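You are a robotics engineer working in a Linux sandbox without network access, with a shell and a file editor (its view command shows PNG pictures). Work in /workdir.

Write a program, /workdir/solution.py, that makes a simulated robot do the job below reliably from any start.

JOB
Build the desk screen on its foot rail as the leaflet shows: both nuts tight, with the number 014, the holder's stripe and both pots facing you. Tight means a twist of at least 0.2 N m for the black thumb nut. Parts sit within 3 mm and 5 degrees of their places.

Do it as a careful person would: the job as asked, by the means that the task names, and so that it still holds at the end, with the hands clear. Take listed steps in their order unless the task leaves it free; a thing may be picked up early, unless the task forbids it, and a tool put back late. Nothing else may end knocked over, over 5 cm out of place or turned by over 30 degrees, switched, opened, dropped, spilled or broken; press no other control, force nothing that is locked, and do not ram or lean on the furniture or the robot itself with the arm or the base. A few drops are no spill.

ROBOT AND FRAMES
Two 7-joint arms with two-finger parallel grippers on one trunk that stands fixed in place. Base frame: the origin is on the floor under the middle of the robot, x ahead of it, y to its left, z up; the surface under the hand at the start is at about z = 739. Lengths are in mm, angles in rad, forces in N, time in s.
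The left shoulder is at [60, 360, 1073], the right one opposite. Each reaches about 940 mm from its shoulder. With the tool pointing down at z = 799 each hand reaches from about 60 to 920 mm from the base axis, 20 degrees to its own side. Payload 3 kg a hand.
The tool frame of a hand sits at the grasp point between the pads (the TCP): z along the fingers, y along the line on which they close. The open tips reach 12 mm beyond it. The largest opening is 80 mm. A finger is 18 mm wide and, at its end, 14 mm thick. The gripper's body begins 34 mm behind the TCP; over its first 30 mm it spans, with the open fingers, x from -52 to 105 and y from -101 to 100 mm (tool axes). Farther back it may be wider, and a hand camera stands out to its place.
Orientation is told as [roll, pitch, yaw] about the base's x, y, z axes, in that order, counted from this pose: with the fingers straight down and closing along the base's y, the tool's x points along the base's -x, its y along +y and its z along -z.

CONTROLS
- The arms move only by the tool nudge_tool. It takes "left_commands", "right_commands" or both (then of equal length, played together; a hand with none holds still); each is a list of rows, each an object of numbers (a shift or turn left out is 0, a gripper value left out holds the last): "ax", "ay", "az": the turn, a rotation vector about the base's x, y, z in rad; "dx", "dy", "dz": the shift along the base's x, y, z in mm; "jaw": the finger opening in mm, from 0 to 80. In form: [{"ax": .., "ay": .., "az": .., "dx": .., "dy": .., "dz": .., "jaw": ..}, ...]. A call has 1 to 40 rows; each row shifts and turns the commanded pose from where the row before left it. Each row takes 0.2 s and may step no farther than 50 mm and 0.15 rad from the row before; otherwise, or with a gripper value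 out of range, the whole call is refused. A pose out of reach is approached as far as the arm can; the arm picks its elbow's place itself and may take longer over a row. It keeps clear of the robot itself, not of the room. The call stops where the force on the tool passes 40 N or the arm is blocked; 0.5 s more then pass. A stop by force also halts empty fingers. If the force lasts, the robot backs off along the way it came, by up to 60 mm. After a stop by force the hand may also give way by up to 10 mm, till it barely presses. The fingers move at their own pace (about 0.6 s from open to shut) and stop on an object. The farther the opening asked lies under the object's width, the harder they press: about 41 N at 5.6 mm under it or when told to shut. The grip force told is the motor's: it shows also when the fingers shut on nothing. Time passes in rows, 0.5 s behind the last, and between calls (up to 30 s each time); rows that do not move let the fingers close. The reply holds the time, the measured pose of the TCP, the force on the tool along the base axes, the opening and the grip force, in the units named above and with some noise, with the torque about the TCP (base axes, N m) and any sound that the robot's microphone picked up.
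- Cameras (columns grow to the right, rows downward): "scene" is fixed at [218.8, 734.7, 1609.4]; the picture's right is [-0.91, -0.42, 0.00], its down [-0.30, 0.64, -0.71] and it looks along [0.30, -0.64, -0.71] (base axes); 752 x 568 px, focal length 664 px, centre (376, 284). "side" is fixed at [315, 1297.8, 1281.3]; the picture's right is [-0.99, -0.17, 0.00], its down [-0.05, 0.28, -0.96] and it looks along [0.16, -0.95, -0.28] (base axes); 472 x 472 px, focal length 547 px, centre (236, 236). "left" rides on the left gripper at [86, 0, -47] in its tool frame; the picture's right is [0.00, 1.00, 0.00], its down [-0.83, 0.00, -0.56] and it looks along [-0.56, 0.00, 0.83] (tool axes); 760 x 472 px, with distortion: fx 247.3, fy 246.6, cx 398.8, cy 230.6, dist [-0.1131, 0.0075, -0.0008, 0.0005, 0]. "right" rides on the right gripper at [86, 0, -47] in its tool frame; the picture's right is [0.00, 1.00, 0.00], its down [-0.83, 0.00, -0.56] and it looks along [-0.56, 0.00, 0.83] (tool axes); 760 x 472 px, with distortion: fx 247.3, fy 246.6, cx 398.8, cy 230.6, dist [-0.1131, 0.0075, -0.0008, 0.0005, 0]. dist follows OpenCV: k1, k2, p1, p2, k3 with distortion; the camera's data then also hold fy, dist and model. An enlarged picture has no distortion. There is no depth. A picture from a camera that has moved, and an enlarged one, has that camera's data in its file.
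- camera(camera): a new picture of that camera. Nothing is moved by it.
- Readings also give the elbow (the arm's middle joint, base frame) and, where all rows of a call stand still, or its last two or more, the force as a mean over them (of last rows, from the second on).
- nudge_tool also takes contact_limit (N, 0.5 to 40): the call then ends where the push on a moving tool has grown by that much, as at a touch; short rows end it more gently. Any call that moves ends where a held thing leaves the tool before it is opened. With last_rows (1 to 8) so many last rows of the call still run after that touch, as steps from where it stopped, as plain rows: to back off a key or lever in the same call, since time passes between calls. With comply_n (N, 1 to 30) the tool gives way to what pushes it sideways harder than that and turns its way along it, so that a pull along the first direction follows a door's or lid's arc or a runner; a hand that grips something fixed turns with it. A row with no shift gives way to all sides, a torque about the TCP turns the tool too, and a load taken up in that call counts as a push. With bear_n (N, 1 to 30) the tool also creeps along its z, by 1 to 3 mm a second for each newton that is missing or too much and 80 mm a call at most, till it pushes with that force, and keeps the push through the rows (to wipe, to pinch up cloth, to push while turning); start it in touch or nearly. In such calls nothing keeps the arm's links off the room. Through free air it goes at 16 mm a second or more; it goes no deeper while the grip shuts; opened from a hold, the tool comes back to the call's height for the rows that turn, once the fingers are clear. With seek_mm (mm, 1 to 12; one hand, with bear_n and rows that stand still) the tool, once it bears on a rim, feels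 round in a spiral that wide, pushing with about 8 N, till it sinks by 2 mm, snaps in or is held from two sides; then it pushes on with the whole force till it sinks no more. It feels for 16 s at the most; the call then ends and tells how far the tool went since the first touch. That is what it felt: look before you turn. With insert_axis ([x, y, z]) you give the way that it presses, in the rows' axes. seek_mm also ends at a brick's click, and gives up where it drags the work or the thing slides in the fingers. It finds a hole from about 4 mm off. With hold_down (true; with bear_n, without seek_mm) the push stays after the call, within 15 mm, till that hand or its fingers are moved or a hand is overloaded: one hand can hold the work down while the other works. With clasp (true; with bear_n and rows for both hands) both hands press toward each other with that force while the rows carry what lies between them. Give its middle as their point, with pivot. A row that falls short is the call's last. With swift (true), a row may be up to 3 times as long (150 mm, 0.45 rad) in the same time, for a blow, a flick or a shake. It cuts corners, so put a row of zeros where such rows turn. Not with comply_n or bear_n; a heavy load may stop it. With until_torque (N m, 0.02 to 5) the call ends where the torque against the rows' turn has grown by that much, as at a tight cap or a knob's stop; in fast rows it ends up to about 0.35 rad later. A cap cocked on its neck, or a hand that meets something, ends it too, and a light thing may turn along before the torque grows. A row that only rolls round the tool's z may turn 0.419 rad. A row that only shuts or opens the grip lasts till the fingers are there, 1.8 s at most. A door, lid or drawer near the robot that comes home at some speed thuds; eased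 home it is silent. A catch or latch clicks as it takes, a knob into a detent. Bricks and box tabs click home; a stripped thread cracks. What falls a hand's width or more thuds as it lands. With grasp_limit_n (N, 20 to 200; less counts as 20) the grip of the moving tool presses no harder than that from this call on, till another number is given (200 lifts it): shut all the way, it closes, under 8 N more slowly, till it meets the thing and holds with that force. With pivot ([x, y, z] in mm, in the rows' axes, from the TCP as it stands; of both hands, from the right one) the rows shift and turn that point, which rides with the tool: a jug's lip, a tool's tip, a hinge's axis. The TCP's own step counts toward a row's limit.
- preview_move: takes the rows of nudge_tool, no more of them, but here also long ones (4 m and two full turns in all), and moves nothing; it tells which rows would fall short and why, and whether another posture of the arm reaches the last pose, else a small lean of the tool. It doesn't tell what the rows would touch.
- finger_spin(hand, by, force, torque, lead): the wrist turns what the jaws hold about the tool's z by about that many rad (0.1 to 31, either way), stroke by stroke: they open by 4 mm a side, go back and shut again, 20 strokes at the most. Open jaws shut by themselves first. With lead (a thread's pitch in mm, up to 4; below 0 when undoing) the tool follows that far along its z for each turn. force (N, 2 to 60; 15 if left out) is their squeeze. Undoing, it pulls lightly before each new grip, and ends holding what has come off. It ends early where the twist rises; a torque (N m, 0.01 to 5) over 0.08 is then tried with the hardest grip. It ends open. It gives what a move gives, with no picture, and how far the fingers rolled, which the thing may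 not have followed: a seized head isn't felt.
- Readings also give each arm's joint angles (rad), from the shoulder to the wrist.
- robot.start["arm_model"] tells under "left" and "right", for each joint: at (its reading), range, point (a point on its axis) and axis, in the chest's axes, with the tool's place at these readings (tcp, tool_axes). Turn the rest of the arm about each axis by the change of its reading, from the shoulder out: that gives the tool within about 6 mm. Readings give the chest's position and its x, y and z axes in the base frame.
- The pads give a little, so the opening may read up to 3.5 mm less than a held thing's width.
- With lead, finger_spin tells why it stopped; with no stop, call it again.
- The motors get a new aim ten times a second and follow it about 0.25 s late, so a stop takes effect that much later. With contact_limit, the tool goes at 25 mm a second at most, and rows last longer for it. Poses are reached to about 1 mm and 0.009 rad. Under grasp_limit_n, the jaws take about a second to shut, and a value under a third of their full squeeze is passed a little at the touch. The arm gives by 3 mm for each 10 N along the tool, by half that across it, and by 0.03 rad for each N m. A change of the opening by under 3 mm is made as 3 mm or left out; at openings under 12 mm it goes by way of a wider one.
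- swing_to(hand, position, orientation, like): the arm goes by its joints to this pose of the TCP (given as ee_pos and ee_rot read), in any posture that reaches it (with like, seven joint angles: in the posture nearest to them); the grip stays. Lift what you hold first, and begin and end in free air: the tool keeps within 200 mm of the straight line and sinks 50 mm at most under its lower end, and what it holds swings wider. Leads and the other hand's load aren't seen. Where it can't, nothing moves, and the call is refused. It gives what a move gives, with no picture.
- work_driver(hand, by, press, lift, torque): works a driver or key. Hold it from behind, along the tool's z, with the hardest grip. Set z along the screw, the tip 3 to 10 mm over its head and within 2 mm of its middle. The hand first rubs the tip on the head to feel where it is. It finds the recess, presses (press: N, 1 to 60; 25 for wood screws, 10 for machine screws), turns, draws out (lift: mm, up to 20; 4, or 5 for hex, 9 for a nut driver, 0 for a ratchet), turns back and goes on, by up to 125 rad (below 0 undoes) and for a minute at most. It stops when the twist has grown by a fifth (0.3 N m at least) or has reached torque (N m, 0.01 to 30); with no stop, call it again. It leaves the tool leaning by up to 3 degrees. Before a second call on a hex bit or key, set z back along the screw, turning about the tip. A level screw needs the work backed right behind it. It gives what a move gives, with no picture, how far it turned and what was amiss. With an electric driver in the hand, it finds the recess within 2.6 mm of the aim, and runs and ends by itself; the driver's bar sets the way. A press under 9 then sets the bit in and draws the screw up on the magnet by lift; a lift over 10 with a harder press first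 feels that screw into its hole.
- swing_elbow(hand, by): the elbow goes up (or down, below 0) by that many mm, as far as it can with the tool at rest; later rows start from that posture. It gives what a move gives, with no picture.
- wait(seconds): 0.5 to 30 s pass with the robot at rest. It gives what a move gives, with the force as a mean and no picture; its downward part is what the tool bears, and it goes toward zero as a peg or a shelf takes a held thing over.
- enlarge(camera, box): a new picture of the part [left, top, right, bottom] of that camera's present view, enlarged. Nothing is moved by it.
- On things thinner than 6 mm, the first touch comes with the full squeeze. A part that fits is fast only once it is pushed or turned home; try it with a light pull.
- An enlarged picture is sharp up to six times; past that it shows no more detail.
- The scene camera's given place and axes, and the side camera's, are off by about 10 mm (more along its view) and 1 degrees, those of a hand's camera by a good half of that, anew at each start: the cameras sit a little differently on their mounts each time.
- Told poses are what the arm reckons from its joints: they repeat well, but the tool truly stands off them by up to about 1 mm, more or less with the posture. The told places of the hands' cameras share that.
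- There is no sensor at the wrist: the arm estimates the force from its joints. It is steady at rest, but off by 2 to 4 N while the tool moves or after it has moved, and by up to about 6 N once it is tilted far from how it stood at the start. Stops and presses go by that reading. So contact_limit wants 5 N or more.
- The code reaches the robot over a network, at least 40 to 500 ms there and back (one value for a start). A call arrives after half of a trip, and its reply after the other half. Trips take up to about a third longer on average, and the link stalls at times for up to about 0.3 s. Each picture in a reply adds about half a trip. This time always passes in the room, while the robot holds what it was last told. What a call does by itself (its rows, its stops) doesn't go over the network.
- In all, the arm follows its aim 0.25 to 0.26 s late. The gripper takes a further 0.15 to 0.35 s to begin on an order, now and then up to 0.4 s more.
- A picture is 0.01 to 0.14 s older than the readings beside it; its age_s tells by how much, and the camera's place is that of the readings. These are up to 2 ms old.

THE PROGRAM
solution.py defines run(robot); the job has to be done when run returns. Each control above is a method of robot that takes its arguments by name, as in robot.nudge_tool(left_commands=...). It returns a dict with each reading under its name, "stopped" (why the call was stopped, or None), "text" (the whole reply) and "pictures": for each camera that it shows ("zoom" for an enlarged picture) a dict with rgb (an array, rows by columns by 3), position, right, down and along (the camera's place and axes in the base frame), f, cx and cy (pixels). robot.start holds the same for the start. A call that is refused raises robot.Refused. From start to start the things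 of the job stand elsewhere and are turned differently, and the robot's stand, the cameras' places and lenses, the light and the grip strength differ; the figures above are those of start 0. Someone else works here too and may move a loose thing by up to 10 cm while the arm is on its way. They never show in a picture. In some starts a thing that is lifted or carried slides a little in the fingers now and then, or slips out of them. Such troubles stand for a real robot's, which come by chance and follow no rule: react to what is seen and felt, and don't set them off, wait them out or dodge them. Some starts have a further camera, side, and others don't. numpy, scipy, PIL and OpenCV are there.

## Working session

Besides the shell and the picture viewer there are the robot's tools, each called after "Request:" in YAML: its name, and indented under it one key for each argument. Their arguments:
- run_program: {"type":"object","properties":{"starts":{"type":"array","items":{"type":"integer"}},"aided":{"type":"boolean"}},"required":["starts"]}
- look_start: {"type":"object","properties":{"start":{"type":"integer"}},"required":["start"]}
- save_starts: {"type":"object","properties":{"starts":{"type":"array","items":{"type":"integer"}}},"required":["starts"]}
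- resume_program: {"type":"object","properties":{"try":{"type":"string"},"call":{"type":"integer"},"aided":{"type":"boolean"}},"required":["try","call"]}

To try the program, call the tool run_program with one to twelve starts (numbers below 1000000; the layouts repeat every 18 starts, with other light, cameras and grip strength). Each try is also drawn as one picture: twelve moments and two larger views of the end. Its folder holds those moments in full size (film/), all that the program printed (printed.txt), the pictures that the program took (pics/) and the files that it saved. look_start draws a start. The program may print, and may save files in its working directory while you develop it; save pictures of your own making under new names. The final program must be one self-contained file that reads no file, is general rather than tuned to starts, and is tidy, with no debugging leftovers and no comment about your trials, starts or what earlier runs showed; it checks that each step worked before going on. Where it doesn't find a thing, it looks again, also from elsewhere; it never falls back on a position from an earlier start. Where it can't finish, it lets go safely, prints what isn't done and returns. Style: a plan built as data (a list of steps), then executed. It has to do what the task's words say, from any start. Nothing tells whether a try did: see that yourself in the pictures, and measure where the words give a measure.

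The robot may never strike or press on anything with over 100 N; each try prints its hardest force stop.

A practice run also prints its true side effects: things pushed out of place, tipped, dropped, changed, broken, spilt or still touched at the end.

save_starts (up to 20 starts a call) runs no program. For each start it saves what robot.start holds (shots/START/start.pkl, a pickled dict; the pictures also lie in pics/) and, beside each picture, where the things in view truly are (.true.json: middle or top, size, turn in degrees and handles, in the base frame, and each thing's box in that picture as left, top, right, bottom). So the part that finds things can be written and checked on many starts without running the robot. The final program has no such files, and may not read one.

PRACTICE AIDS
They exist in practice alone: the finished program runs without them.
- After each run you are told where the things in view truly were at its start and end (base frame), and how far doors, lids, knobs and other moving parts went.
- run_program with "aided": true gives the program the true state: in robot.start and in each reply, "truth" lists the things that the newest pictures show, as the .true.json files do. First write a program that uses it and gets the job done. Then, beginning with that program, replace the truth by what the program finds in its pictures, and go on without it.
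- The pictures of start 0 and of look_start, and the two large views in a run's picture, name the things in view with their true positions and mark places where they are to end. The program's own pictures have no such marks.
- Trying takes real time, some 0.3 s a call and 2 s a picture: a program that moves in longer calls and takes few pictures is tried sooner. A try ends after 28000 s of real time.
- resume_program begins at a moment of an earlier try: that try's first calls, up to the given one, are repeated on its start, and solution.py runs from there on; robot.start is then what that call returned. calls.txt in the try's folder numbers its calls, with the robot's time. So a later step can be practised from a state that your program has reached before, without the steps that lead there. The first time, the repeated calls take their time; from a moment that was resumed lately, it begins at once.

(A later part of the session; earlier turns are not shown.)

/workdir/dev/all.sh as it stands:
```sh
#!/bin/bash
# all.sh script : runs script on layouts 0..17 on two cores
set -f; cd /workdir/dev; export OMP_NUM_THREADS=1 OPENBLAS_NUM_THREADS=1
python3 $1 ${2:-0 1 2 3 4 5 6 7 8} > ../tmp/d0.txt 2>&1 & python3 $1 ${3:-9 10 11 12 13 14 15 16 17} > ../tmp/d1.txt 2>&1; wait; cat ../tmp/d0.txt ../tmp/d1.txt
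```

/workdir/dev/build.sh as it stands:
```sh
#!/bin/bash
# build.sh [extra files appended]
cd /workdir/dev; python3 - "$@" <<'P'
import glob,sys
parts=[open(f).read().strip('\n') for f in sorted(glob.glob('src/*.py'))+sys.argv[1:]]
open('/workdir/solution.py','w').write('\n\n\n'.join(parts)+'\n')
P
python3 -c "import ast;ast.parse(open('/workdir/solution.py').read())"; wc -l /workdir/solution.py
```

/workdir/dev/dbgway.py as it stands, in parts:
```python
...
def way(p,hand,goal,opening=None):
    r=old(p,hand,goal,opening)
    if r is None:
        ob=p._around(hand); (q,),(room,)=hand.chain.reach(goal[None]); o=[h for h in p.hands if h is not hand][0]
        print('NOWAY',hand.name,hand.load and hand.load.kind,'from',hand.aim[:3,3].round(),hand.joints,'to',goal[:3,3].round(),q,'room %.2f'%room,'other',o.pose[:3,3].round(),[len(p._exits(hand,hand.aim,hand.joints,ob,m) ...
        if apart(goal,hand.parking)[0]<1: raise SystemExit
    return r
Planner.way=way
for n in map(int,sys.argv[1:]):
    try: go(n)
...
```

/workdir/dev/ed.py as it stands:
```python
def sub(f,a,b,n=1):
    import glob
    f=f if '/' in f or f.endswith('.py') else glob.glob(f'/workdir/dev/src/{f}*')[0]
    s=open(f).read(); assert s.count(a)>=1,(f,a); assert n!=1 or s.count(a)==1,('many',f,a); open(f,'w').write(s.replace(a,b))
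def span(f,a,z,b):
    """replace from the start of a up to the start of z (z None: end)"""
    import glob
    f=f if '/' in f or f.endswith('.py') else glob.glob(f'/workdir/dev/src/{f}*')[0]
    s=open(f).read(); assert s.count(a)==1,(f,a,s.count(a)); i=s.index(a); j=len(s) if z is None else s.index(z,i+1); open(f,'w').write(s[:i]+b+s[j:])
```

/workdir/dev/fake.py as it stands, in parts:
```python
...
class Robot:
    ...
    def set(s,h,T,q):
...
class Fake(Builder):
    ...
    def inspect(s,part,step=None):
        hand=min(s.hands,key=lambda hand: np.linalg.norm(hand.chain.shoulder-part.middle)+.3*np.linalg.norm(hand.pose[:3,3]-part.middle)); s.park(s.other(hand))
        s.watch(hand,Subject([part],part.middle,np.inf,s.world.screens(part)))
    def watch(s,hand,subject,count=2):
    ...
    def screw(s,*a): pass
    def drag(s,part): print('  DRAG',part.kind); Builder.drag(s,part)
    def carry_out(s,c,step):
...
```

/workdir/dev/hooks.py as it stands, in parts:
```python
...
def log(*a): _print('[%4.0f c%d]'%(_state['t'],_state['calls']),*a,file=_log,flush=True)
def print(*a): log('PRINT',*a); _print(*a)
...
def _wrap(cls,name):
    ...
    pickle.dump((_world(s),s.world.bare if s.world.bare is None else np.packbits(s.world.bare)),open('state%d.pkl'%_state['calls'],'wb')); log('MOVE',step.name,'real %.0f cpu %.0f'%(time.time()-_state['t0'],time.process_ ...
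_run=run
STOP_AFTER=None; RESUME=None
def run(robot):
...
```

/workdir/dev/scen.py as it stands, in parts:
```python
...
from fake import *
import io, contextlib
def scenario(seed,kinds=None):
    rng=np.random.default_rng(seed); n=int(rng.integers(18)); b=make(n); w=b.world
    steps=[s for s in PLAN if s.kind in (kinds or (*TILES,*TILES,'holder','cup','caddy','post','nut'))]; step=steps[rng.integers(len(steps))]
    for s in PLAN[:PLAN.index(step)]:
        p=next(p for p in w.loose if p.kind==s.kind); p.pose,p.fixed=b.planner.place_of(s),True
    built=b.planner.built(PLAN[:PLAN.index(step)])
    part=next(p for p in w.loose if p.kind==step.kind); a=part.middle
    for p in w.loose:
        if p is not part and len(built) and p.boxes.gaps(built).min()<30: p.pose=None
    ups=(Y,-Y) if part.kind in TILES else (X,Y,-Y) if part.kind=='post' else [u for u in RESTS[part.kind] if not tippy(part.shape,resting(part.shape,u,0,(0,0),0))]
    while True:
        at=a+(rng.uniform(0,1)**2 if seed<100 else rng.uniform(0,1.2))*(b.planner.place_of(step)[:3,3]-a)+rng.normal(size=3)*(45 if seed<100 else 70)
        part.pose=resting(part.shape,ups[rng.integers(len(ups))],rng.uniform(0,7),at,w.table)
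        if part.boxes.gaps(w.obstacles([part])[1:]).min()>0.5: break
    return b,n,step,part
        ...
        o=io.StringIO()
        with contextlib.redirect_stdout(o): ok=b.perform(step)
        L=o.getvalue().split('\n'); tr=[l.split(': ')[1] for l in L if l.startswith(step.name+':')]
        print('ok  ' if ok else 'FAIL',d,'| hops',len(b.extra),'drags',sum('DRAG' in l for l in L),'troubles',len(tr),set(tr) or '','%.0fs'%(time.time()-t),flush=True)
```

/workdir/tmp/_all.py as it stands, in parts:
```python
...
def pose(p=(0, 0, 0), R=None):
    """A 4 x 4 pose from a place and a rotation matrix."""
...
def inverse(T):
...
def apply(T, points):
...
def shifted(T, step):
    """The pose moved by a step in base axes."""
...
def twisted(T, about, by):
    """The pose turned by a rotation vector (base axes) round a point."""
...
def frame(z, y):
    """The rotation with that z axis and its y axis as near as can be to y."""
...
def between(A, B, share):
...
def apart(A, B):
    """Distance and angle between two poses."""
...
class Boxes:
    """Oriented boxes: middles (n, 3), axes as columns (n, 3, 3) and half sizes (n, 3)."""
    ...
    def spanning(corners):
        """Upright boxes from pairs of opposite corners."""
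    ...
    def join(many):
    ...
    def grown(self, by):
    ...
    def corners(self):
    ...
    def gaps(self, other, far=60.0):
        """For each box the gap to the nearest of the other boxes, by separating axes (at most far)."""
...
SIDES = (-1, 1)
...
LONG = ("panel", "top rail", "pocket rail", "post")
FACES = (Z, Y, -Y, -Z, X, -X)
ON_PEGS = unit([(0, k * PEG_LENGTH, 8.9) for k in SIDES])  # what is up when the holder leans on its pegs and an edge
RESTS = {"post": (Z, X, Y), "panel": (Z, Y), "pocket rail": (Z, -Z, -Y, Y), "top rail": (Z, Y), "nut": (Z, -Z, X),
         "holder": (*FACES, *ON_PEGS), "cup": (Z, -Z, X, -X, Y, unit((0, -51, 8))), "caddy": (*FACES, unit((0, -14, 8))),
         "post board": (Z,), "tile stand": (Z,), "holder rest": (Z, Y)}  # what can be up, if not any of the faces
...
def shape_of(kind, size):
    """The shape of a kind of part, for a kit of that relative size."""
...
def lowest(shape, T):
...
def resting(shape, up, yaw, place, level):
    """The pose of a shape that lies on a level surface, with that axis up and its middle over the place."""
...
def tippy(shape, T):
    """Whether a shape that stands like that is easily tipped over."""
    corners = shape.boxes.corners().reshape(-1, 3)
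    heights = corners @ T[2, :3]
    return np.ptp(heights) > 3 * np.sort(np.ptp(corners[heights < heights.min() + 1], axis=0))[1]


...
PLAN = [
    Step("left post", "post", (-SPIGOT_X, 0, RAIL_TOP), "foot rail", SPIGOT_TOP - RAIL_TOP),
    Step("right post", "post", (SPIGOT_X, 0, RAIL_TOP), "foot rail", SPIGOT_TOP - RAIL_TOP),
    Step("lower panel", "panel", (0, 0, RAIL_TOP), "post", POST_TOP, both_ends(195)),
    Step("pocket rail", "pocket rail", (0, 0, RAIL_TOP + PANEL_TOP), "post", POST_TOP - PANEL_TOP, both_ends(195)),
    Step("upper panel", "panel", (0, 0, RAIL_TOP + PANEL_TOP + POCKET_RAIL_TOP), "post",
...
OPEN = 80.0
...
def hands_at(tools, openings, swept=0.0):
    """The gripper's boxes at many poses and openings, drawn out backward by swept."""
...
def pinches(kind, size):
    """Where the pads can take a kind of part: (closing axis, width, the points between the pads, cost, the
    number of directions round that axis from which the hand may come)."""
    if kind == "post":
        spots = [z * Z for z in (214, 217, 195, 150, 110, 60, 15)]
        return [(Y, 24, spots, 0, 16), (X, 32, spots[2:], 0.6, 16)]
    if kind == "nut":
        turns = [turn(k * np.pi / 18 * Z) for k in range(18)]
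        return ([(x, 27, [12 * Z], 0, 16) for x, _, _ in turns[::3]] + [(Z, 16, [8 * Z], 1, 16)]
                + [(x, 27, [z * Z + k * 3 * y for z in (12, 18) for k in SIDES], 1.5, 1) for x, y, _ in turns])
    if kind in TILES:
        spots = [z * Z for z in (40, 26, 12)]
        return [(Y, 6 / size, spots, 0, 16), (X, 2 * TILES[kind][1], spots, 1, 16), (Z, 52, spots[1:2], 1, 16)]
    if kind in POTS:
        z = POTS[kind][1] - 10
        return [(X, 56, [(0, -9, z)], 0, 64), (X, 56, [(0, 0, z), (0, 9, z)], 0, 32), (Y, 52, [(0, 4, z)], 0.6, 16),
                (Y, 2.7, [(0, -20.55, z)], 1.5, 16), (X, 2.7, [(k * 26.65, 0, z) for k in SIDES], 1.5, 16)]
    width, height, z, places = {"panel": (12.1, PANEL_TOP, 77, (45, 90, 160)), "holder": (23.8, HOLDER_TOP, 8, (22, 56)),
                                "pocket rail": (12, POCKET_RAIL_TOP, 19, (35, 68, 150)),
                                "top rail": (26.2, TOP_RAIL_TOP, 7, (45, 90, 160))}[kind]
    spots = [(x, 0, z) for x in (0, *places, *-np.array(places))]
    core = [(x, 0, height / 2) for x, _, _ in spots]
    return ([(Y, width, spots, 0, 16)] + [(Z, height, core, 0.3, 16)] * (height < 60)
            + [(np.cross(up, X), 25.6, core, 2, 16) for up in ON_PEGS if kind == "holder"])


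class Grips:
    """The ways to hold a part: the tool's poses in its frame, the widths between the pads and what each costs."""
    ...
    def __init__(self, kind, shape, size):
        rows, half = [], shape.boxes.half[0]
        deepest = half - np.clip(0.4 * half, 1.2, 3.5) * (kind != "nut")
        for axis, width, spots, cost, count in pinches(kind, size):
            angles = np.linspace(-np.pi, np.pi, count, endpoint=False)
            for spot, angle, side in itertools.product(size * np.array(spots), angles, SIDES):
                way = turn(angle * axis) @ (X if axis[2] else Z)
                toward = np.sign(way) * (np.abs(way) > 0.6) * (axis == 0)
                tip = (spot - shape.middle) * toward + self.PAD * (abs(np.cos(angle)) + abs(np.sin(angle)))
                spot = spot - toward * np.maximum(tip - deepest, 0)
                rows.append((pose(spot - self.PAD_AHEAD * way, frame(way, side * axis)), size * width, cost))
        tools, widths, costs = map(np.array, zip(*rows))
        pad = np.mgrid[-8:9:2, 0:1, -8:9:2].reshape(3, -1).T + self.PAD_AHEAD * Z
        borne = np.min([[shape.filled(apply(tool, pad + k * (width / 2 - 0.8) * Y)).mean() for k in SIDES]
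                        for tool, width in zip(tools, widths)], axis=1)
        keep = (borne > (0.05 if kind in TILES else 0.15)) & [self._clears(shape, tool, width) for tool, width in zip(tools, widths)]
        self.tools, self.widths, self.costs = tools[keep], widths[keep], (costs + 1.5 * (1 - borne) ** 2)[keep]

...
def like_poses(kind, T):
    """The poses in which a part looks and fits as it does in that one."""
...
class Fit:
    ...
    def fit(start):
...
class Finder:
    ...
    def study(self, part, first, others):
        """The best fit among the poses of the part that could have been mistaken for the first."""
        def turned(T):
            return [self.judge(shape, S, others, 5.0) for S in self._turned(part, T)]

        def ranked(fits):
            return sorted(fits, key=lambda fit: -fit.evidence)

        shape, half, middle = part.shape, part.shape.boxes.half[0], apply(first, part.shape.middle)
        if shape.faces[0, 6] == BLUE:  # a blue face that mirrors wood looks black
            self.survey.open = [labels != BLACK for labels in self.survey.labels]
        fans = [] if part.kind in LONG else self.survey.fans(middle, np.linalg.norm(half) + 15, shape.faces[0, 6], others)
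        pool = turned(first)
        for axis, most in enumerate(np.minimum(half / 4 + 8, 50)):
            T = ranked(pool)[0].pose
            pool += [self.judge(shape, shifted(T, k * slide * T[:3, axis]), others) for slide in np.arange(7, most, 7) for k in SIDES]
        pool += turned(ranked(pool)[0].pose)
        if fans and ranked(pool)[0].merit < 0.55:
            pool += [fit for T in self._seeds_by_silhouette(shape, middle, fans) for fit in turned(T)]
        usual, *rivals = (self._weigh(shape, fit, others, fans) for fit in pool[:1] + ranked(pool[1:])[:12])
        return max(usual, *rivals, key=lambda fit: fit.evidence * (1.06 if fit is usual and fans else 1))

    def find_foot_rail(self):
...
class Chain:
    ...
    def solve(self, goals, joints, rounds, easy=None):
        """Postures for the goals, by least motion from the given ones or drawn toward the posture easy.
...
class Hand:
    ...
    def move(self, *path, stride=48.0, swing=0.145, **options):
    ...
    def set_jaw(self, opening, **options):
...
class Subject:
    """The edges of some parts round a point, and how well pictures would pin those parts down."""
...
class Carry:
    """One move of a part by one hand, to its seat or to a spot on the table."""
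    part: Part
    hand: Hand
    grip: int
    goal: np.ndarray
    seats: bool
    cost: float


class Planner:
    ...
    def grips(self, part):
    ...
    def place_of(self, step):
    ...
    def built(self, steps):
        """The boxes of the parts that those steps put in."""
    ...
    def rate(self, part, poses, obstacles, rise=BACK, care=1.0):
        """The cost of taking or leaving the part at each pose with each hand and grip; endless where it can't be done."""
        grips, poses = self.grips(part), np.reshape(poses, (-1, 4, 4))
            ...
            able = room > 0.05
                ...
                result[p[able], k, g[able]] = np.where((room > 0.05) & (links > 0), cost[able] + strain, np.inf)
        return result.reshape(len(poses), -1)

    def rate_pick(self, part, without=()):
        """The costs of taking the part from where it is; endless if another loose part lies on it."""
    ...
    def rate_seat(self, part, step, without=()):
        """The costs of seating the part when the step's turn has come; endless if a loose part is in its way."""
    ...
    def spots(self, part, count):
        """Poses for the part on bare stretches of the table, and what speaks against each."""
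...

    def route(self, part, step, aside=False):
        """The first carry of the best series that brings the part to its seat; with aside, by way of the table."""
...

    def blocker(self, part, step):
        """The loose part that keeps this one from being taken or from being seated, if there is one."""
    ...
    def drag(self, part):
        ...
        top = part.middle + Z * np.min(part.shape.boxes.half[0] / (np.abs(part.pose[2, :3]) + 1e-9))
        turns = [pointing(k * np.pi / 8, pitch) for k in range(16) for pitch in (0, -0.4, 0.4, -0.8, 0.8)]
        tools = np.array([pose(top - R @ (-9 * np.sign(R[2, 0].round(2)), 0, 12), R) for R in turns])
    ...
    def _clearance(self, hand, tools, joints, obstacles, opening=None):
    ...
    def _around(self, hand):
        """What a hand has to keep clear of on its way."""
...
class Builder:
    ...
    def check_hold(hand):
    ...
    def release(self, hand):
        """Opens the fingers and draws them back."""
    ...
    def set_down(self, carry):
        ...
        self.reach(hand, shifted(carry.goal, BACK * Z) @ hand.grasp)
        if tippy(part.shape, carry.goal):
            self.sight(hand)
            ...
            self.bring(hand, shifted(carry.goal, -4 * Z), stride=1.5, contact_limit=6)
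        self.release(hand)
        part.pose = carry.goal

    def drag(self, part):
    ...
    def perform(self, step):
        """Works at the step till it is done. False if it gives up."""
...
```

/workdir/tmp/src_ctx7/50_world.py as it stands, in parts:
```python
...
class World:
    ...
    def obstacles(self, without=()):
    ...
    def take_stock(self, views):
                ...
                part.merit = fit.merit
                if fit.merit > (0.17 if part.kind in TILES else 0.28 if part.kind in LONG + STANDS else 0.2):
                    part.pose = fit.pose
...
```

```bash
cd /workdir/dev; python3 - <<'E'
from ed import *
sub('/workdir/dev/dbgway.py',"for n in map(int,sys.argv[1:]):","for n in map(int,sys.argv[1:]) if __name__=='__main__' else ():")
sub('/workdir/dev/dbgway.py',"        if apart(goal,hand.parking)[0]<1: raise SystemExit\n","")
sub('/workdir/dev/scen.py',"import io, contextlib","import io, contextlib, dbgway")
sub('/workdir/dev/scen.py',"'%.0fs'%(time.time()-t),flush=True)","'%.0fs'%(time.time()-t),*[l for l in L if 'NOWAY' in l][-1:]*bool(tr),flush=True)")
E
timeout 575 ./all.sh scen.py "100 140" "140 180" > /dev/null; cat ../tmp/d0.txt ../tmp/d1.txt | sed 's/  */ /g; s/\. / /g' > ../tmp/sc.txt; wc -l ../tmp/sc.txt; grep -v "drags 0 troubles 0" ../tmp/sc.txt | cut -c1-400
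```

```text
49 ../tmp/sc.txt
FAIL 100 L13 caddy at [637 -18.] rel [155 64.] up [1 0 0.] gap 17 | hops 0 drags 9 troubles 9 {'there is no way to move the caddy'} 45s
ok 104 L12 caddy at [549 51.] rel [ -23 -115.] up [0 1 0.] gap 60 | hops 3 drags 0 troubles 2 {'the right arm stopped'} 27s
FAIL 105 L5 tile 1 at [776 133.] rel [ 24 187.] up [0 1 0.] gap 60 | hops 0 drags 9 troubles 9 {'there is no way to move the tile 1'} 68s
FAIL 106 L9 cup at [754 103.] rel [105 110.] up [ 0 0 -1.] gap 60 | hops 0 drags 9 troubles 9 {'there is no way to move the cup'} 41s
FAIL 108 L0 caddy at [ 729 -142.] rel [ -7 164.] up [1 0 0.] gap 60 | hops 0 drags 9 troubles 9 {'there is no way to move the caddy'} 44s
ok 110 L10 cup at [ 743 -182.] rel [218 87.] up [ 0 -1 0.2] gap 33 | hops 1 drags 1 troubles 0 10s
ok 111 L8 post at [ 631 -336.] rel [402 -18.] up [ 0 -1 0.] gap 6 | hops 0 drags 0 troubles 1 {'the left arm stopped'} 9s
FAIL 119 L7 cup at [513 -97.] rel [109 -87.] up [ 0 0 -1.] gap 33 | hops 0 drags 30 troubles 0 27s
ok 121 L4 tile 1 at [449 -86.] rel [ 27 -139.] up [ 0 -1 0.] gap 60 | hops 2 drags 0 troubles 1 {'the right hand finds no free way'} 11s NOWAY right None from [425 -31 828.] [ 1.07 0.31 -0.31 2.41 0.05 0.46 1.91] to [417 -85 803.] [ 0.78 0.32 -0.22 2.5 -1.54 0.16 2.08] room -1.00 other [ 330 660 1180.] [21, 21, 21] [17, 17, 21] [32 14.77]
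FAIL 122 L15 caddy at [681 4.] rel [95 71.] up [0 0 1.] gap 19 | hops 0 drags 9 troubles 9 {'there is no way to move the caddy'} 79s
ok 133 L9 cup at [574 8.] rel [164 -84.] up [1 0 0.] gap 21 | hops 1 drags 1 troubles 0 8s
FAIL 147 L1 cup at [ 536 -329.] rel [345 -65.] up [ 0 0 -1.] gap 60 | hops 0 drags 30 troubles 0 42s
FAIL 148 L1 tile 1 at [739 86.] rel [-98 67.] up [ 0 -1 0.] gap 23 | hops 0 drags 9 troubles 9 {'there is no way to move the tile 1'} 57s
FAIL 152 L12 nut at [ 493 -187.] rel [ 215 -169.] up [1 0 0.] gap 60 | hops 0 drags 30 troubles 0 244s
ok 153 L12 cup at [579 -48.] rel [ 77 -84.] up [ 0 -1 0.2] gap 40 | hops 0 drags 1 troubles 0 6s
FAIL 154 L5 tile 0 at [677 186.] rel [-35 91.] up [0 1 0.] gap 55 | hops 0 drags 9 troubles 9 {'there is no way to move the tile 0'} 60s
```

```bash
cd /workdir/dev; python3 - <<'E'
from ed import *
sub('27',"(X, 2.7, [(k * 26.65, 0, z) for k in SIDES], 1.5, 16)]","(X, 2.7, [(k * 26.65, 0, z) for k in SIDES], 1.5, 16),\n                (X, 56, [10 * Z, (z + 10) / 2 * Z], 0.6, 16)]")
sub('27','deepest = half - np.clip(0.4 * half, 1.2, 3.5) * (kind != "nut")','deepest = half - np.clip(0.4 * half, 1.2, 3.5) * (1, 1, kind != "nut")')
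sub('37','''        return max(usual, *rivals, key=lambda fit: fit.evidence * (1.06 if fit is usual and fans else 1))
''','''        best = max(usual, *rivals, key=lambda fit: fit.evidence * (1.06 if fit is usual and fans else 1))
        if part.kind == "nut" and abs(best.pose[2, 2]) < 0.95:
            best.pose = pose(best.pose[:3, 3], frame(best.pose[:3, 2], Z))
        return best
''')
sub('/workdir/dev/hooks.py',"_run=run\n",'''@_wrap(Builder,'drag')
def _(old,s,part):
    a=part.middle; log('DRAG',part.kind,a.round()); old(s,part); log('  dragged by',(part.middle-a).round())
DROP={}; _rng=np.random.default_rng()
@_wrap(Builder,'pick')
def _(old,s,c):
    old(s,c); h=c.hand
    if _rng.random()<DROP.pop(c.part.kind,0):
        for _ in range(50):
            T=shifted(twisted(h.aim,h.aim[:3,3],_rng.normal(size=3)*(.15,.15,.4)),np.r_[_rng.normal(size=2)*45,_rng.uniform(20,130)])
            path=np.array([between(shifted(h.aim,20*Z),T,k) for k in (.3,.6,1)]); q,room=h.chain.solve(path,np.tile(h.joints,(3,1)),10)
            if room.min()>.1 and s.planner._clearance(h,path,q,s.planner._around(h),OPEN).min()>12:
                log('TESTDROP',c.part.kind,T[:3,3].round()); h.move(shifted(h.aim,20*Z),T); h.set_jaw(80); h.set_jaw(0); s.check_hold(h); break
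_run=run
''')
E
timeout 400 ./all.sh scen.py "30 38 nut" "40 52 cup caddy" > /dev/null; cat ../tmp/d0.txt ../tmp/d1.txt | sed 's/  */ /g; s/\. / /g; s/ at .* rel/ rel/' | cut -c1-150
```

```text
ok 30 L1 nut rel [ 222 -246.] up [0 0 1.] gap 60 | hops 0 drags 0 troubles 0 6s
FAIL 31 L9 nut rel [498 -40.] up [1 0 0.] gap 60 | hops 0 drags 30 troubles 0 318s
ok 40 L10 cup rel [ 163 -102.] up [0 0 1.] gap 55 | hops 1 drags 0 troubles 0 10s
FAIL 41 L11 cup rel [155 46.] up [1 0 0.] gap 1 | hops 0 drags 9 troubles 9 {'there is no way to move the cup'} 44s
ok 42 L1 cup rel [ 348 -170.] up [-1 0 0.] gap 60 | hops 1 drags 0 troubles 0 6s
FAIL 43 L9 cup rel [26 52.] up [ 0 0 -1.] gap 4 | hops 0 drags 9 troubles 9 {'there is no way to move the cup'} 45s
FAIL 44 L12 caddy rel [ 240 -210.] up [-1 0 0.] gap 60 | hops 0 drags 30 troubles 0 219s
ok 45 L16 cup rel [ 228 -155.] up [1 0 0.] gap 35 | hops 2 drags 0 troubles 0 11s
FAIL 46 L9 cup rel [51 78.] up [0 1 0.] gap 20 | hops 0 drags 9 troubles 9 {'there is no way to move the cup'} 57s
```

```bash
cd /workdir/dev; pkill -f scen.py; sed -i 's/(0.17 if part.kind in TILES/(0.1 if part.kind in TILES/' src/50_world.py; timeout 560 ./all.sh det.py | sed 's/  */ /g' | cut -c1-190
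```

```text
0 ds -0.001 dz -0.0 | tol:35 pol:42 nut:56 nut:52 cup:42 cay:30 pal:45 pal:48 pot:42 pot:39 hor:33 ti4:32 ti0:25 ti1:23 pod:39 tid:43 hot:21[NONE] leaf 1 t 23
1 ds -0.002 dz -0.5 | tol:48 pol:46 nut:62 nut:61 cup:38 cay:38 pal:61 pal:65 pot:49 pot:49 hor:44 ti4:34 ti0:36 ti1:32 pod:44 tid:59 hot:47 leaf 1 t 28
2 ds 0.000 dz -0.5 | tol:52 pol:47 nut:57 nut:56 cup:43 cay:43 pal:71 pal:71 pot:50 pot:38 hor:42 ti4:29 ti0:27 ti1:25 pod:45 tid:59 hot:24[NONE] leaf 1 t 23
3 ds 0.000 dz -0.7 | tol:47 pol:45 nut:60 nut:57 cup:47 cay:47 pal:59 pal:60 pot:40 pot:35 hor:42 ti4:37 ti0:33 ti1:25 pod:40 tid:58 hot:34 leaf 1 t 22
4 ds -0.000 dz -0.3 | tol:51 pol:55 nut:62 nut:60 cup:48 cay:49 pal:69 pal:72 pot:57 pot:55 hor:63 ti4:37 ti0:31 ti1:30 pod:43 tid:57 hot:21[NONE] leaf 1 t 23
5 ds 0.000 dz -0.7 | tol:49 pol:46 nut:54 nut:51 cup:41 cay:37 pal:65 pal:63 pot:51 pot:43 hor:57 ti4:40 ti0:35 ti1:33 pod:41 tid:59 hot:30 leaf 1 t 26
6 ds -0.001 dz 0.0 | tol:42 pol:49 nut:57 nut:52 cup:43 cay:47 pal:46 pal:38 pot:55 pot:44 hor:57 ti4:25 ti0:26 ti1:26 pod:42 tid:58 hot:34 leaf 1 t 24
7 ds -0.001 dz 0.2 | tol:50 pol:48 nut:60 nut:57 cup:33 cay:38 pal:64 pal:71 pot:53 pot:48 hor:65 ti4:32 ti0:28 ti1:22 pod:41 tid:49 hot:30 leaf 1 t 23
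8 ds -0.002 dz 0.1 | tol:43 pol:51 nut:60 nut:52 cup:50 cay:36 pal:59 pal:57 pot:55 pot:53 hor:62 ti4:33 ti0:29 ti1:29 pod:44 tid:50 hot:34 leaf 1 t 22
9 ds -0.001 dz -0.9 | tol:52 pol:52 nut:66 nut:64 cup:51 cay:41 pal:74 pal:76 pot:65 pot:52 hor:65 ti4:39[BAD 63 -1 0] ti0:32[BAD 63 0 0] ti1:47 pod:47 tid:58 hot:41 leaf 1 t 23
10 ds -0.001 dz -0.8 | tol:50 pol:46 nut:56 nut:46 cup:35 cay:48 pal:57 pal:59 pot:58 pot:40 hor:57[BAD 1 -180 0] ti4:30 ti0:30 ti1:31 pod:48 tid:54 hot:38 leaf 1 t 24
11 ds -0.000 dz 0.1 | tol:45 pol:45 nut:55 nut:55 cup:38 cay:37 pal:64 pal:69 pot:47 pot:47 hor:44 ti4:35 ti0:32 ti1:26 pod:42 tid:55 hot:33[BAD 9 -0 0] leaf 1 t 23
12 ds 0.000 dz -1.2 | tol:49 pol:43 nut:58 nut:55 cup:52 cay:48 pal:69 pal:68 pot:50 pot:42 hor:56 ti4:35 ti0:34 ti1:33 pod:45 tid:68 hot:42 leaf 1 t 25
13 ds -0.003 dz -0.3 | tol:42 pol:51 nut:61 nut:58 cup:44 cay:47 pal:66 pal:65 pot:51 pot:44 hor:44 ti4:35[BAD 3 2 8] ti0:32 ti1:26[BAD 4 0 8] pod:39 tid:50 hot:29 leaf 1 t 26
14 ds -0.001 dz -0.8 | tol:61 pol:53 nut:66 nut:57 cup:56 cay:51 pal:69 pal:68 pot:58 pot:53 hor:68 ti4:40 ti0:37 ti1:37 pod:49 tid:66 hot:23[NONE] leaf 1 t 26
15 ds -0.000 dz -0.3 | tol:52 pol:42 nut:62 nut:62 cup:44 cay:37 pal:72 pal:70 pot:47 pot:47 hor:57 ti4:35 ti0:30 ti1:30 pod:42 tid:65 hot:38 leaf 1 t 24
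16 ds -0.002 dz -0.8 | tol:42 pol:47 nut:50 nut:49 cup:36 cay:40 pal:58 pal:71 pot:41 pot:33 hor:49 ti4:29 ti0:35 ti1:30 pod:41 tid:55 hot:19[NONE] leaf 1 t 23
17 ds -0.001 dz -0.3 | tol:37 pol:45 nut:54 nut:52 cup:41 cay:29 pal:59 pal:56 pot:44 pot:40 hor:41 ti4:29 ti0:29 ti1:26 pod:36 tid:45 hot:20[NONE] leaf 1 t 23
```

```bash
cd /workdir/dev; sed -i 's/0.28 if part.kind in LONG + STANDS else 0.2)/0.28 if part.kind in STANDS else 0.24 if part.kind in LONG else 0.16)/' src/50_world.py; cat > t.py <<'E'
from scen import *
for seed,k in ((31,['nut']),(44,['cup','caddy'])):
    b,n,step,part=scenario(seed,k); P=b.planner
    if k==['nut']: part.pose=pose(part.pose[:3,3],frame(part.pose[:3,2],Z))
    st=P.rate_pick(part); sp,ag=P.spots(part,150); c=P.rate(part,sp,b.world.obstacles([part])); e=P.rate_seat(part,step)
    print(part.kind,len(P.grips(part).tools),'start',np.isfinite(st).sum(),'ends',np.isfinite(e).sum())
    ups=[tuple(u) for u in sp[:,2,:3].round(1).tolist()]; U=sorted(set(ups)); F={u:np.isfinite(c[[x==u for x in ups]]).any(0) for u in U}
    for u in U: print('  ',u,ups.count(u),F[u].sum(),'from start',(F[u]&np.isfinite(st[0])).sum(),[int((F[u]&F[v]).sum()) for v in U])
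E
python3 t.py
```

```text
nut 368 start 14 ends 264
   (0.0, 0.0, -1.0) 37 0 from start 0 [0, 0, 0]
   (0.0, 0.0, 1.0) 74 384 from start 0 [0, 384, 0]
   (1.0, 0.0, 0.0) 37 28 from start 0 [0, 0, 28]
caddy 366 start 19 ends 41
   (-1.0, 0.0, 0.0) 18 22 from start 19 [22, 0, 0, 0, 0, 0, 0]
   (0.0, -1.0, 0.0) 18 180 from start 0 [0, 180, 130, 2, 8, 0, 0]
   (0.0, -0.9, 0.5) 18 190 from start 0 [0, 130, 190, 0, 66, 0, 0]
   (0.0, 0.0, -1.0) 18 152 from start 0 [0, 2, 0, 152, 0, 0, 0]
   (0.0, 0.0, 1.0) 36 216 from start 0 [0, 8, 66, 0, 216, 2, 0]
   (0.0, 1.0, 0.0) 18 116 from start 0 [0, 0, 0, 0, 2, 116, 0]
   (1.0, 0.0, 0.0) 18 22 from start 0 [0, 0, 0, 0, 0, 0, 22]
```

```bash
cd /workdir/dev; cat > t.py <<'E'
from lib import *
import collections
table=Boxes.spanning([(-999,-999,-80),(999,999,0)])
for kind in sys.argv[1:]:
  for size in (.93,1.07):
    kind=kind.replace('_',' '); sh=shape_of(kind,size); g=Grips(kind,sh,size); F=[]; ups=RESTS.get(kind,FACES)
    for up in ups:
        t=resting(sh,up,0,(0,0),0)@g.tools; gap=hands_at(t,g.widths+8).gaps(table,25.).reshape(-1,10)
        F.append((t[:,2,2]<-.3)&(np.abs(t[:,2,1])<.75)&(gap[:,:6].min(1)>.7)&(gap[:,6:].min(1)>2))
    if size<1: print(kind,dict(collections.Counter((g.widths/size).round().astype(int).tolist())),' '.join(str(u.round(1)).replace(' ','') for u in ups))
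    print('  ',' | '.join(' '.join(str((a&b).sum()) for b in F) for a in F))
E
python3 t.py caddy cup nut holder tile_1 pocket_rail top_rail
```

```text
caddy {56: 304, 52: 32, 3: 30} [0.0.1.] [0.1.0.] [-0.-1.-0.] [-0.-0.-1.] [1.0.0.] [-1.-0.-0.] [0.-0.90.5]
   108 0 2 0 0 0 33 | 0 56 0 0 0 0 0 | 2 0 86 0 0 0 63 | 0 0 0 78 0 0 0 | 0 0 0 0 11 0 0 | 0 0 0 0 0 11 0 | 33 0 63 0 0 0 95
   107 2 7 0 0 0 38 | 2 39 0 0 0 0 0 | 7 0 80 1 0 0 62 | 0 0 1 66 0 0 0 | 0 0 0 0 8 0 0 | 0 0 0 0 0 8 0 | 38 0 62 0 0 0 93
cup {56: 176, 52: 18, 3: 30} [0.0.1.] [-0.-0.-1.] [1.0.0.] [-1.-0.-0.] [0.1.0.] [0.-1.0.2]
   122 0 3 3 7 22 | 0 14 0 0 2 0 | 3 0 8 0 0 0 | 3 0 0 8 0 0 | 7 2 0 0 40 0 | 22 0 0 0 0 69
   115 0 3 3 6 24 | 0 12 0 0 2 1 | 3 0 8 0 0 0 | 3 0 0 8 0 0 | 6 2 0 0 29 0 | 24 1 0 0 0 61
nut {27: 336, 16: 32} [0.0.1.] [-0.-0.-1.] [1.0.0.]
   192 0 0 | 0 0 0 | 0 0 14
   120 0 0 | 0 0 0 | 0 0 16
holder {24: 84, 16: 80, 26: 120} [0.0.1.] [0.1.0.] [-0.-1.-0.] [-0.-0.-1.] [1.0.0.] [-1.-0.-0.] [0.-0.80.6] [0.0.80.6]
   32 0 0 0 7 7 0 0 | 0 30 0 0 6 6 0 0 | 0 0 30 0 6 6 0 0 | 0 0 0 32 7 7 0 0 | 7 6 6 7 82 0 4 4 | 7 6 6 7 0 82 4 4 | 0 0 0 0 4 4 20 0 | 0 0 0 0 4 4 0 20
   30 0 0 0 7 7 0 0 | 0 28 0 0 6 6 0 0 | 0 0 28 0 6 6 0 0 | 0 0 0 28 7 7 0 0 | 7 6 6 7 76 0 5 5 | 7 6 6 7 0 76 5 5 | 0 0 0 0 5 5 10 0 | 0 0 0 0 5 5 0 10
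tile 1 {6: 84, 26: 92, 52: 32} [0.0.1.] [0.1.0.] [-0.-1.-0.] [-0.-0.-1.] [1.0.0.] [-1.-0.-0.]
   44 1 1 0 1 1 | 1 32 0 1 0 0 | 1 0 32 1 0 0 | 0 1 1 44 1 1 | 1 0 0 1 32 0 | 1 0 0 1 0 32
   38 1 1 0 1 1 | 1 32 0 1 0 0 | 1 0 32 1 0 0 | 0 1 1 38 1 1 | 1 0 0 1 30 0 | 1 0 0 1 0 30
pocket rail {12: 48, 30: 68} [0.0.1.] [-0.-0.-1.] [-0.-1.-0.] [0.1.0.]
   30 0 0 0 | 0 18 0 0 | 0 0 32 0 | 0 0 0 32
   30 0 0 0 | 0 18 0 0 | 0 0 32 0 | 0 0 0 32
top rail {26: 60, 14: 60} [0.0.1.] [0.1.0.]
   30 0 | 0 30
   30 0 | 0 14
```

```bash
cd /workdir/dev; cat > t2.py <<'E'
from lib import *
table=Boxes.spanning([(-999,-999,-80),(999,999,0)])
sh=shape_of('tile 1',1.); g=Grips('tile 1',sh,1.)
t=resting(sh,Z,0,(0,0),0)@g.tools; gap=hands_at(t,g.widths+8).gaps(table,25.).reshape(-1,10)
for k in range(0,14): print(g.tools[k][:3,3].round(),t[k,:3,2].round(1),t[k,2,1].round(1),gap[k].round())
E
python3 t2.py
```

```text
[ 0.  0. 43.] [-0.  0. -1.] 0.0 [25. 25. 25. 25. 25. 25. 25. 25. 25. 25.]
[ 0.  0. 43.] [-0.  0. -1.] 0.0 [25. 25. 25. 25. 25. 25. 25. 25. 25. 25.]
[ 1.  0. 43.] [-0.4  0.  -0.9] 0.0 [25. 25. 25. 25. 25. 25. 25. 25. 25. 25.]
[ 1.  0. 43.] [-0.4  0.  -0.9] 0.0 [25. 25. 25. 25. 25. 25. 25. 25. 25. 25.]
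[ 6.  0. 42.] [-0.7  0.  -0.7] 0.0 [25. 25. 25. 25. 25. 25. 25. 25. -9. 25.]
[ 6.  0. 42.] [-0.7  0.  -0.7] 0.0 [25. 25. 25. 25. 25. 25. 25. 25. 25. 25.]
[ 5.  0. 41.] [-0.9  0.  -0.4] 0.0 [ 25.  25.  25.  25.  25.  25.  25.  25. -45.  25.]
[ 5.  0. 41.] [-0.9  0.  -0.4] 0.0 [25. 25. 25. 25. 25. 25. 25.  5. 25. 25.]
[ 3.  0. 40.] [-1.  0.  0.] 0.0 [ 25.  25.  25.  25.  25.  25.   9.  25. -68.  -8.]
[ 3.  0. 40.] [-1.  0.  0.] 0.0 [ 25.  25.  25.  25.  25.  25.   9. -13.  25.  -8.]
[ 5.  0. 39.] [-0.9  0.   0.4] 0.0 [ 25.  25.  16.  25.  25.  16. -28.  25. -76. -67.]
[ 5.  0. 39.] [-0.9  0.   0.4] 0.0 [ 25.  25.  16.  25.  25.  16. -28. -41.  25. -67.]
[ 6.  0. 34.] [-0.7  0.   0.7] 0.0 [ 23.  17.   2.  23.  17.   2. -59.  -1. -66. -77.]
[ 6.  0. 34.] [-0.7  0.   0.7] 0.0 [ 23.  17.   2.  23.  17.   2. -59. -60.  -5. -77.]
```

```bash
cd /workdir/dev; python3 - <<'E'
from ed import *
sub('25','"nut": (Z, -Z, X),','"nut": (Z, -Z, Y),')
sub('27',"+ [(Z, 16, [8 * Z], 1, 16)]\n","+ [(Z, 16, [8 * Z], 1, 16)]\n                + [(x, 27, [5 * Z], 1, 16) for x, _, _ in turns[::6]]\n")
sub('60',"    goal: np.ndarray\n    seats: bool\n","    goal: np.ndarray  # where it is let go\n    rest: np.ndarray  # where it then comes to lie\n    seats: bool\n")
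span('60',"    def route(self","    def blocker(",'''    def leaning(self, part, rest):
        """The part raised on one of its lower edges, so little that it settles back into that rest."""
        axes = rest[:3, :3].T[np.abs(rest[2, :3]) < 0.05]
        T = twisted(rest, apply(rest, part.shape.middle), self.random.choice(axes) * self.random.choice(SIDES) * LEAN)
        return rest if tippy(part.shape, rest) else shifted(T, (self.world.table - lowest(part.shape, T)) * Z)

    def route(self, part, step, aside=False, lean=False):
        """The first carry of the best series that brings the part to its seat; with aside, by way of the table."""
        holders = [hand for hand in self.hands if hand.load is part]
        count = len(self.grips(part).tools)
        if holders:
            start = np.full((1, len(self.hands) * count), np.inf)
            start[0, self.hands.index(holders[0]) * count + holders[0].grip] = 0
        else:
            start = self.rate_pick(part)
        if not np.isfinite(start.min()):
            return None
        places, ends = like_poses(part.kind, self.place_of(step)), self.rate_seat(part, step, self.world.loose if aside else ())
        rests, against = np.zeros((0, 4, 4)), np.zeros(0)
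        if aside or (start + ends).min() > start.min() + ends.min() + 4 or holders and not np.isfinite(ends.min()):
            rests, against = self.spots(part, (60 if part.kind == "nut" else 150) * (1 + 2 * lean))
        obstacles = Boxes.join([self.world.obstacles([part]), self.built(PLAN[:PLAN.index(step)]).grown(5)])
        goals = np.reshape([self.leaning(part, rest) if lean else rest for rest in rests], (-1, 4, 4))
        taking = np.concatenate([start, self.rate(part, rests, obstacles), ends])
        leaving = np.concatenate([start, self.rate(part, goals, obstacles), ends]) if lean else taking
        edges = np.array([(row + leaving).min(1) for row in taking]) + np.r_[np.inf, against, np.zeros(len(ends))] + 3
        seats = slice(1 + len(rests), None)
        if aside or holders:
            edges[1:, seats] = np.minimum(edges[1:, seats], 40)
        if aside:
            edges[0, seats] = np.inf
        ahead = np.r_[np.full(1 + len(rests), np.inf), np.zeros(len(ends))]
        for _ in range(3):
            ahead = np.minimum(ahead, (edges + ahead).min(1))
        node = (edges[0] + ahead).argmin()
        if not np.isfinite(edges[0, node] + ahead[node]):
            return None if lean or part.kind in LONG else self.route(part, step, aside, lean=True)
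        hand, grip = divmod((taking[0] + leaving[node]).argmin(), count)
        return Carry(part, self.hands[hand], grip, [*goals, *places][node - 1], [*rests, *places][node - 1],
                     node > len(rests), edges[0, node] + ahead[node])

''')
sub('60',"TRUNK =","LEAN = 0.45   # how far off its rest a part may be let go, where the hand can't tilt any farther\nTRUNK =")
sub('60',"        return result.reshape(len(poses), -1)","        return result.reshape(len(poses), len(self.hands) * len(grips.tools))")
sub('25',"np.ptp(corners[heights < heights.min() + 1], axis=0))[1]","np.ptp(corners[heights < heights.min() + 1], axis=0))[1]")
sub('70',"        if tippy(part.shape, carry.goal):","        if tippy(part.shape, carry.rest):")
sub('70',"        self.release(hand)\n        part.pose = carry.goal\n","        self.release(hand)\n        part.pose = carry.rest\n")
sub('/workdir/dev/fake.py',"        s.watch(hand,Subject([part]","        if part.kind=='nut' and abs(part.pose[2,2])<.95: part.pose=pose(part.pose[:3,3],frame(part.pose[:3,2],Z))\n        s.watch(hand,Subject([part]")
sub('/workdir/dev/fake.py',"print('  DRAG',part.kind); Builder.drag(s,part)","\n        print('  DRAG',part.kind); s.drags=getattr(s,'drags',0)+1; assert s.drags<4; Builder.drag(s,part)")
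sub('/workdir/dev/scen.py',"        with contextlib.redirect_stdout(o): ok=b.perform(step)","        ok=False\n        with contextlib.redirect_stdout(o),suppress(AssertionError): ok=b.perform(step)")
sub('/workdir/dev/scen.py',".min()>0.5: break",".min()>0.5 and apply(inverse(w.foot.pose),at)[1]<0: break")
E
timeout 560 ./all.sh scen.py "30 42 nut" "44 64 cup caddy caddy holder" > /dev/null; cat ../tmp/d0.txt ../tmp/d1.txt | sed 's/  */ /g; s/\. / /g; s/ at .* rel/ rel/; s/drags 0 troubles 0//' | cut -c1-130; pkill -f scen.py
```

```text
ok 30 L1 nut rel [ 222 -246.] up [0 0 1.] gap 60 | hops 0  6s
ok 31 L9 nut rel [498 -40.] up [0 1 0.] gap 60 | hops 1  30s
FAIL 32 L15 nut rel [ 128 -127.] up [ 0 0 -1.] gap 21 | hops 0 drags 4 troubles 0 76s
ok 33 L15 nut rel [ 160 -103.] up [0 0 1.] gap 8 | hops 1  16s
ok 34 L1 nut rel [-86 -35.] up [0 1 0.] gap 4 | hops 0  6s
ok 35 L1 nut rel [ 151 -153.] up [ 0 0 -1.] gap 60 | hops 0  6s
ok 36 L6 nut rel [ 385 -123.] up [ 0 0 -1.] gap 52 | hops 0  8s
ok 37 L2 nut rel [ 255 -155.] up [0 1 0.] gap 60 | hops 2  49s
FAIL 38 L4 nut rel [-70 -36.] up [0 1 0.] gap 8 | hops 0 drags 4 troubles 3 {'there is no way to move the nut'} 36s
ok 39 L17 nut rel [124 -58.] up [0 1 0.] gap 29 | hops 2  48s
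FAIL 40 L10 nut rel [210 -47.] up [0 0 1.] gap 13 | hops 0 drags 4 troubles 3 {'there is no way to move the nut'} 40s
FAIL 41 L11 nut rel [300 -95.] up [ 0 0 -1.] gap 60 | hops 0 drags 4 troubles 0 72s
ok 44 L12 holder rel [ 73 -246.] up [0 0.8 0.6] gap 31 | hops 1  10s
ok 45 L16 caddy rel [207 -70.] up [ 0 -1 0.] gap 24 | hops 1 drags 1 troubles 0 15s
ok 46 L9 cup rel [ 47 -77.] up [ 0 -1 0.2] gap 31 | hops 0 drags 1 troubles 0 6s
ok 47 L1 cup rel [ 359 -193.] up [1 0 0.] gap 60 | hops 2 drags 0 troubles 1 {'the left arm stopped'} 12s
ok 48 L2 caddy rel [237 -33.] up [-1 0 0.] gap 4 | hops 1  37s
ok 49 L0 caddy rel [-27 -59.] up [-1 0 0.] gap 12 | hops 1  34s
ok 50 L14 cup rel [ 75 -109.] up [-1 0 0.] gap 55 | hops 1  6s
ok 51 L6 cup rel [136 -74.] up [-1 0 0.] gap 26 | hops 1 drags 1 troubles 0 8s
ok 52 L17 caddy rel [ 216 -140.] up [0 1 0.] gap 60 | hops 1  9s
ok 53 L13 holder rel [126 -81.] up [0 1 0.] gap 17 | hops 1  11s
ok 54 L5 holder rel [ 24 -57.] up [0 0.8 0.6] gap 23 | hops 2 drags 1 troubles 1 {'the left arm stopped'} 15s
ok 55 L17 cup rel [115 -69.] up [1 0 0.] gap 10 | hops 2 drags 1 troubles 0 12s
ok 56 L6 cup rel [129 -68.] up [1 0 0.] gap 23 | hops 1 drags 1 troubles 0 9s
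ok 57 L1 cup rel [ 314 -131.] up [-1 0 0.] gap 60 | hops 1  7s
ok 58 L9 holder rel [ 66 -156.] up [0 0.8 0.6] gap 60 | hops 1  11s
ok 59 L14 caddy rel [ 364 -195.] up [0 0 1.] gap 60 | hops 0  3s
ok 60 L3 holder rel [ 83 -133.] up [ 0 0 -1.] gap 16 | hops 1  10s
ok 61 L7 caddy rel [-153 -58.] up [0 0 1.] gap 4 | hops 1  11s
ok 62 L8 caddy rel [ 7 -88.] up [ 0 0 -1.] gap 38 | hops 2  14s
ok 63 L8 caddy rel [ -84 -114.] up [ 0 0 -1.] gap 60 | hops 1  9s
```

```bash
cd /workdir/dev; python3 - <<'E'
from ed import *
sub('60',"for k in range(16) for pitch in (0, -0.4, 0.4, -0.8, 0.8)]","for k in range(16) for pitch in np.linspace(-0.48, 0.96, 10)]")
E
echo "VERB=False; STOP_AFTER=None; DROP={'tile 0':.6,'tile 1':.6,'tile 4':.6,'caddy':.5,'cup':.4,'holder':.3}" > ../tmp/opt.py; ./build.sh hooks.py ../tmp/opt.py; timeout 400 ./all.sh fake.py "2" "13" | cut -c1-120 | grep -v SEAT | tail -12
```

```text
2496 /workdir/solution.py
   views tile 1 2 l [1.26 1.9 ] [-256.  -74.   40.] [-234.  129.   40.]
   views tile 1 1 r [1.05] [ -21. -187.   28.] [ 60. -33. 177.]
   views tile 4 1 l [1.] [-72. 158.  76.] [119. 127.  76.]
   views tile 4 2 l [1.14 2.02] [-209. -167.   40.] [-234.  129.   40.]
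   views tile 4 1 r [1.] [ -21. -187.   28.] [ 60. -33. 177.]
   views caddy 1 r [0.85] [ 69.   6. 177.] [-80. 154.  76.]
   views caddy 2 l [2.04 2.17] [-351. -102.   55.] [-174.  -50.  466.]
   views caddy 1 l [1.] [ -16. -147.  119.] [-97.  11. 252.]
   views cup 1 r [0.93] [-42.  55. 177.] [  29. -109.  153.]
   views cup 2 l [2.74 2.99] [-174.  -50.  466.] [-440. -127.  200.]
   views cup 1 r [1.13] [-11. -97. 252.] [ -84. -152.   76.]
  cpu 44 sim 1465 swings 295
```

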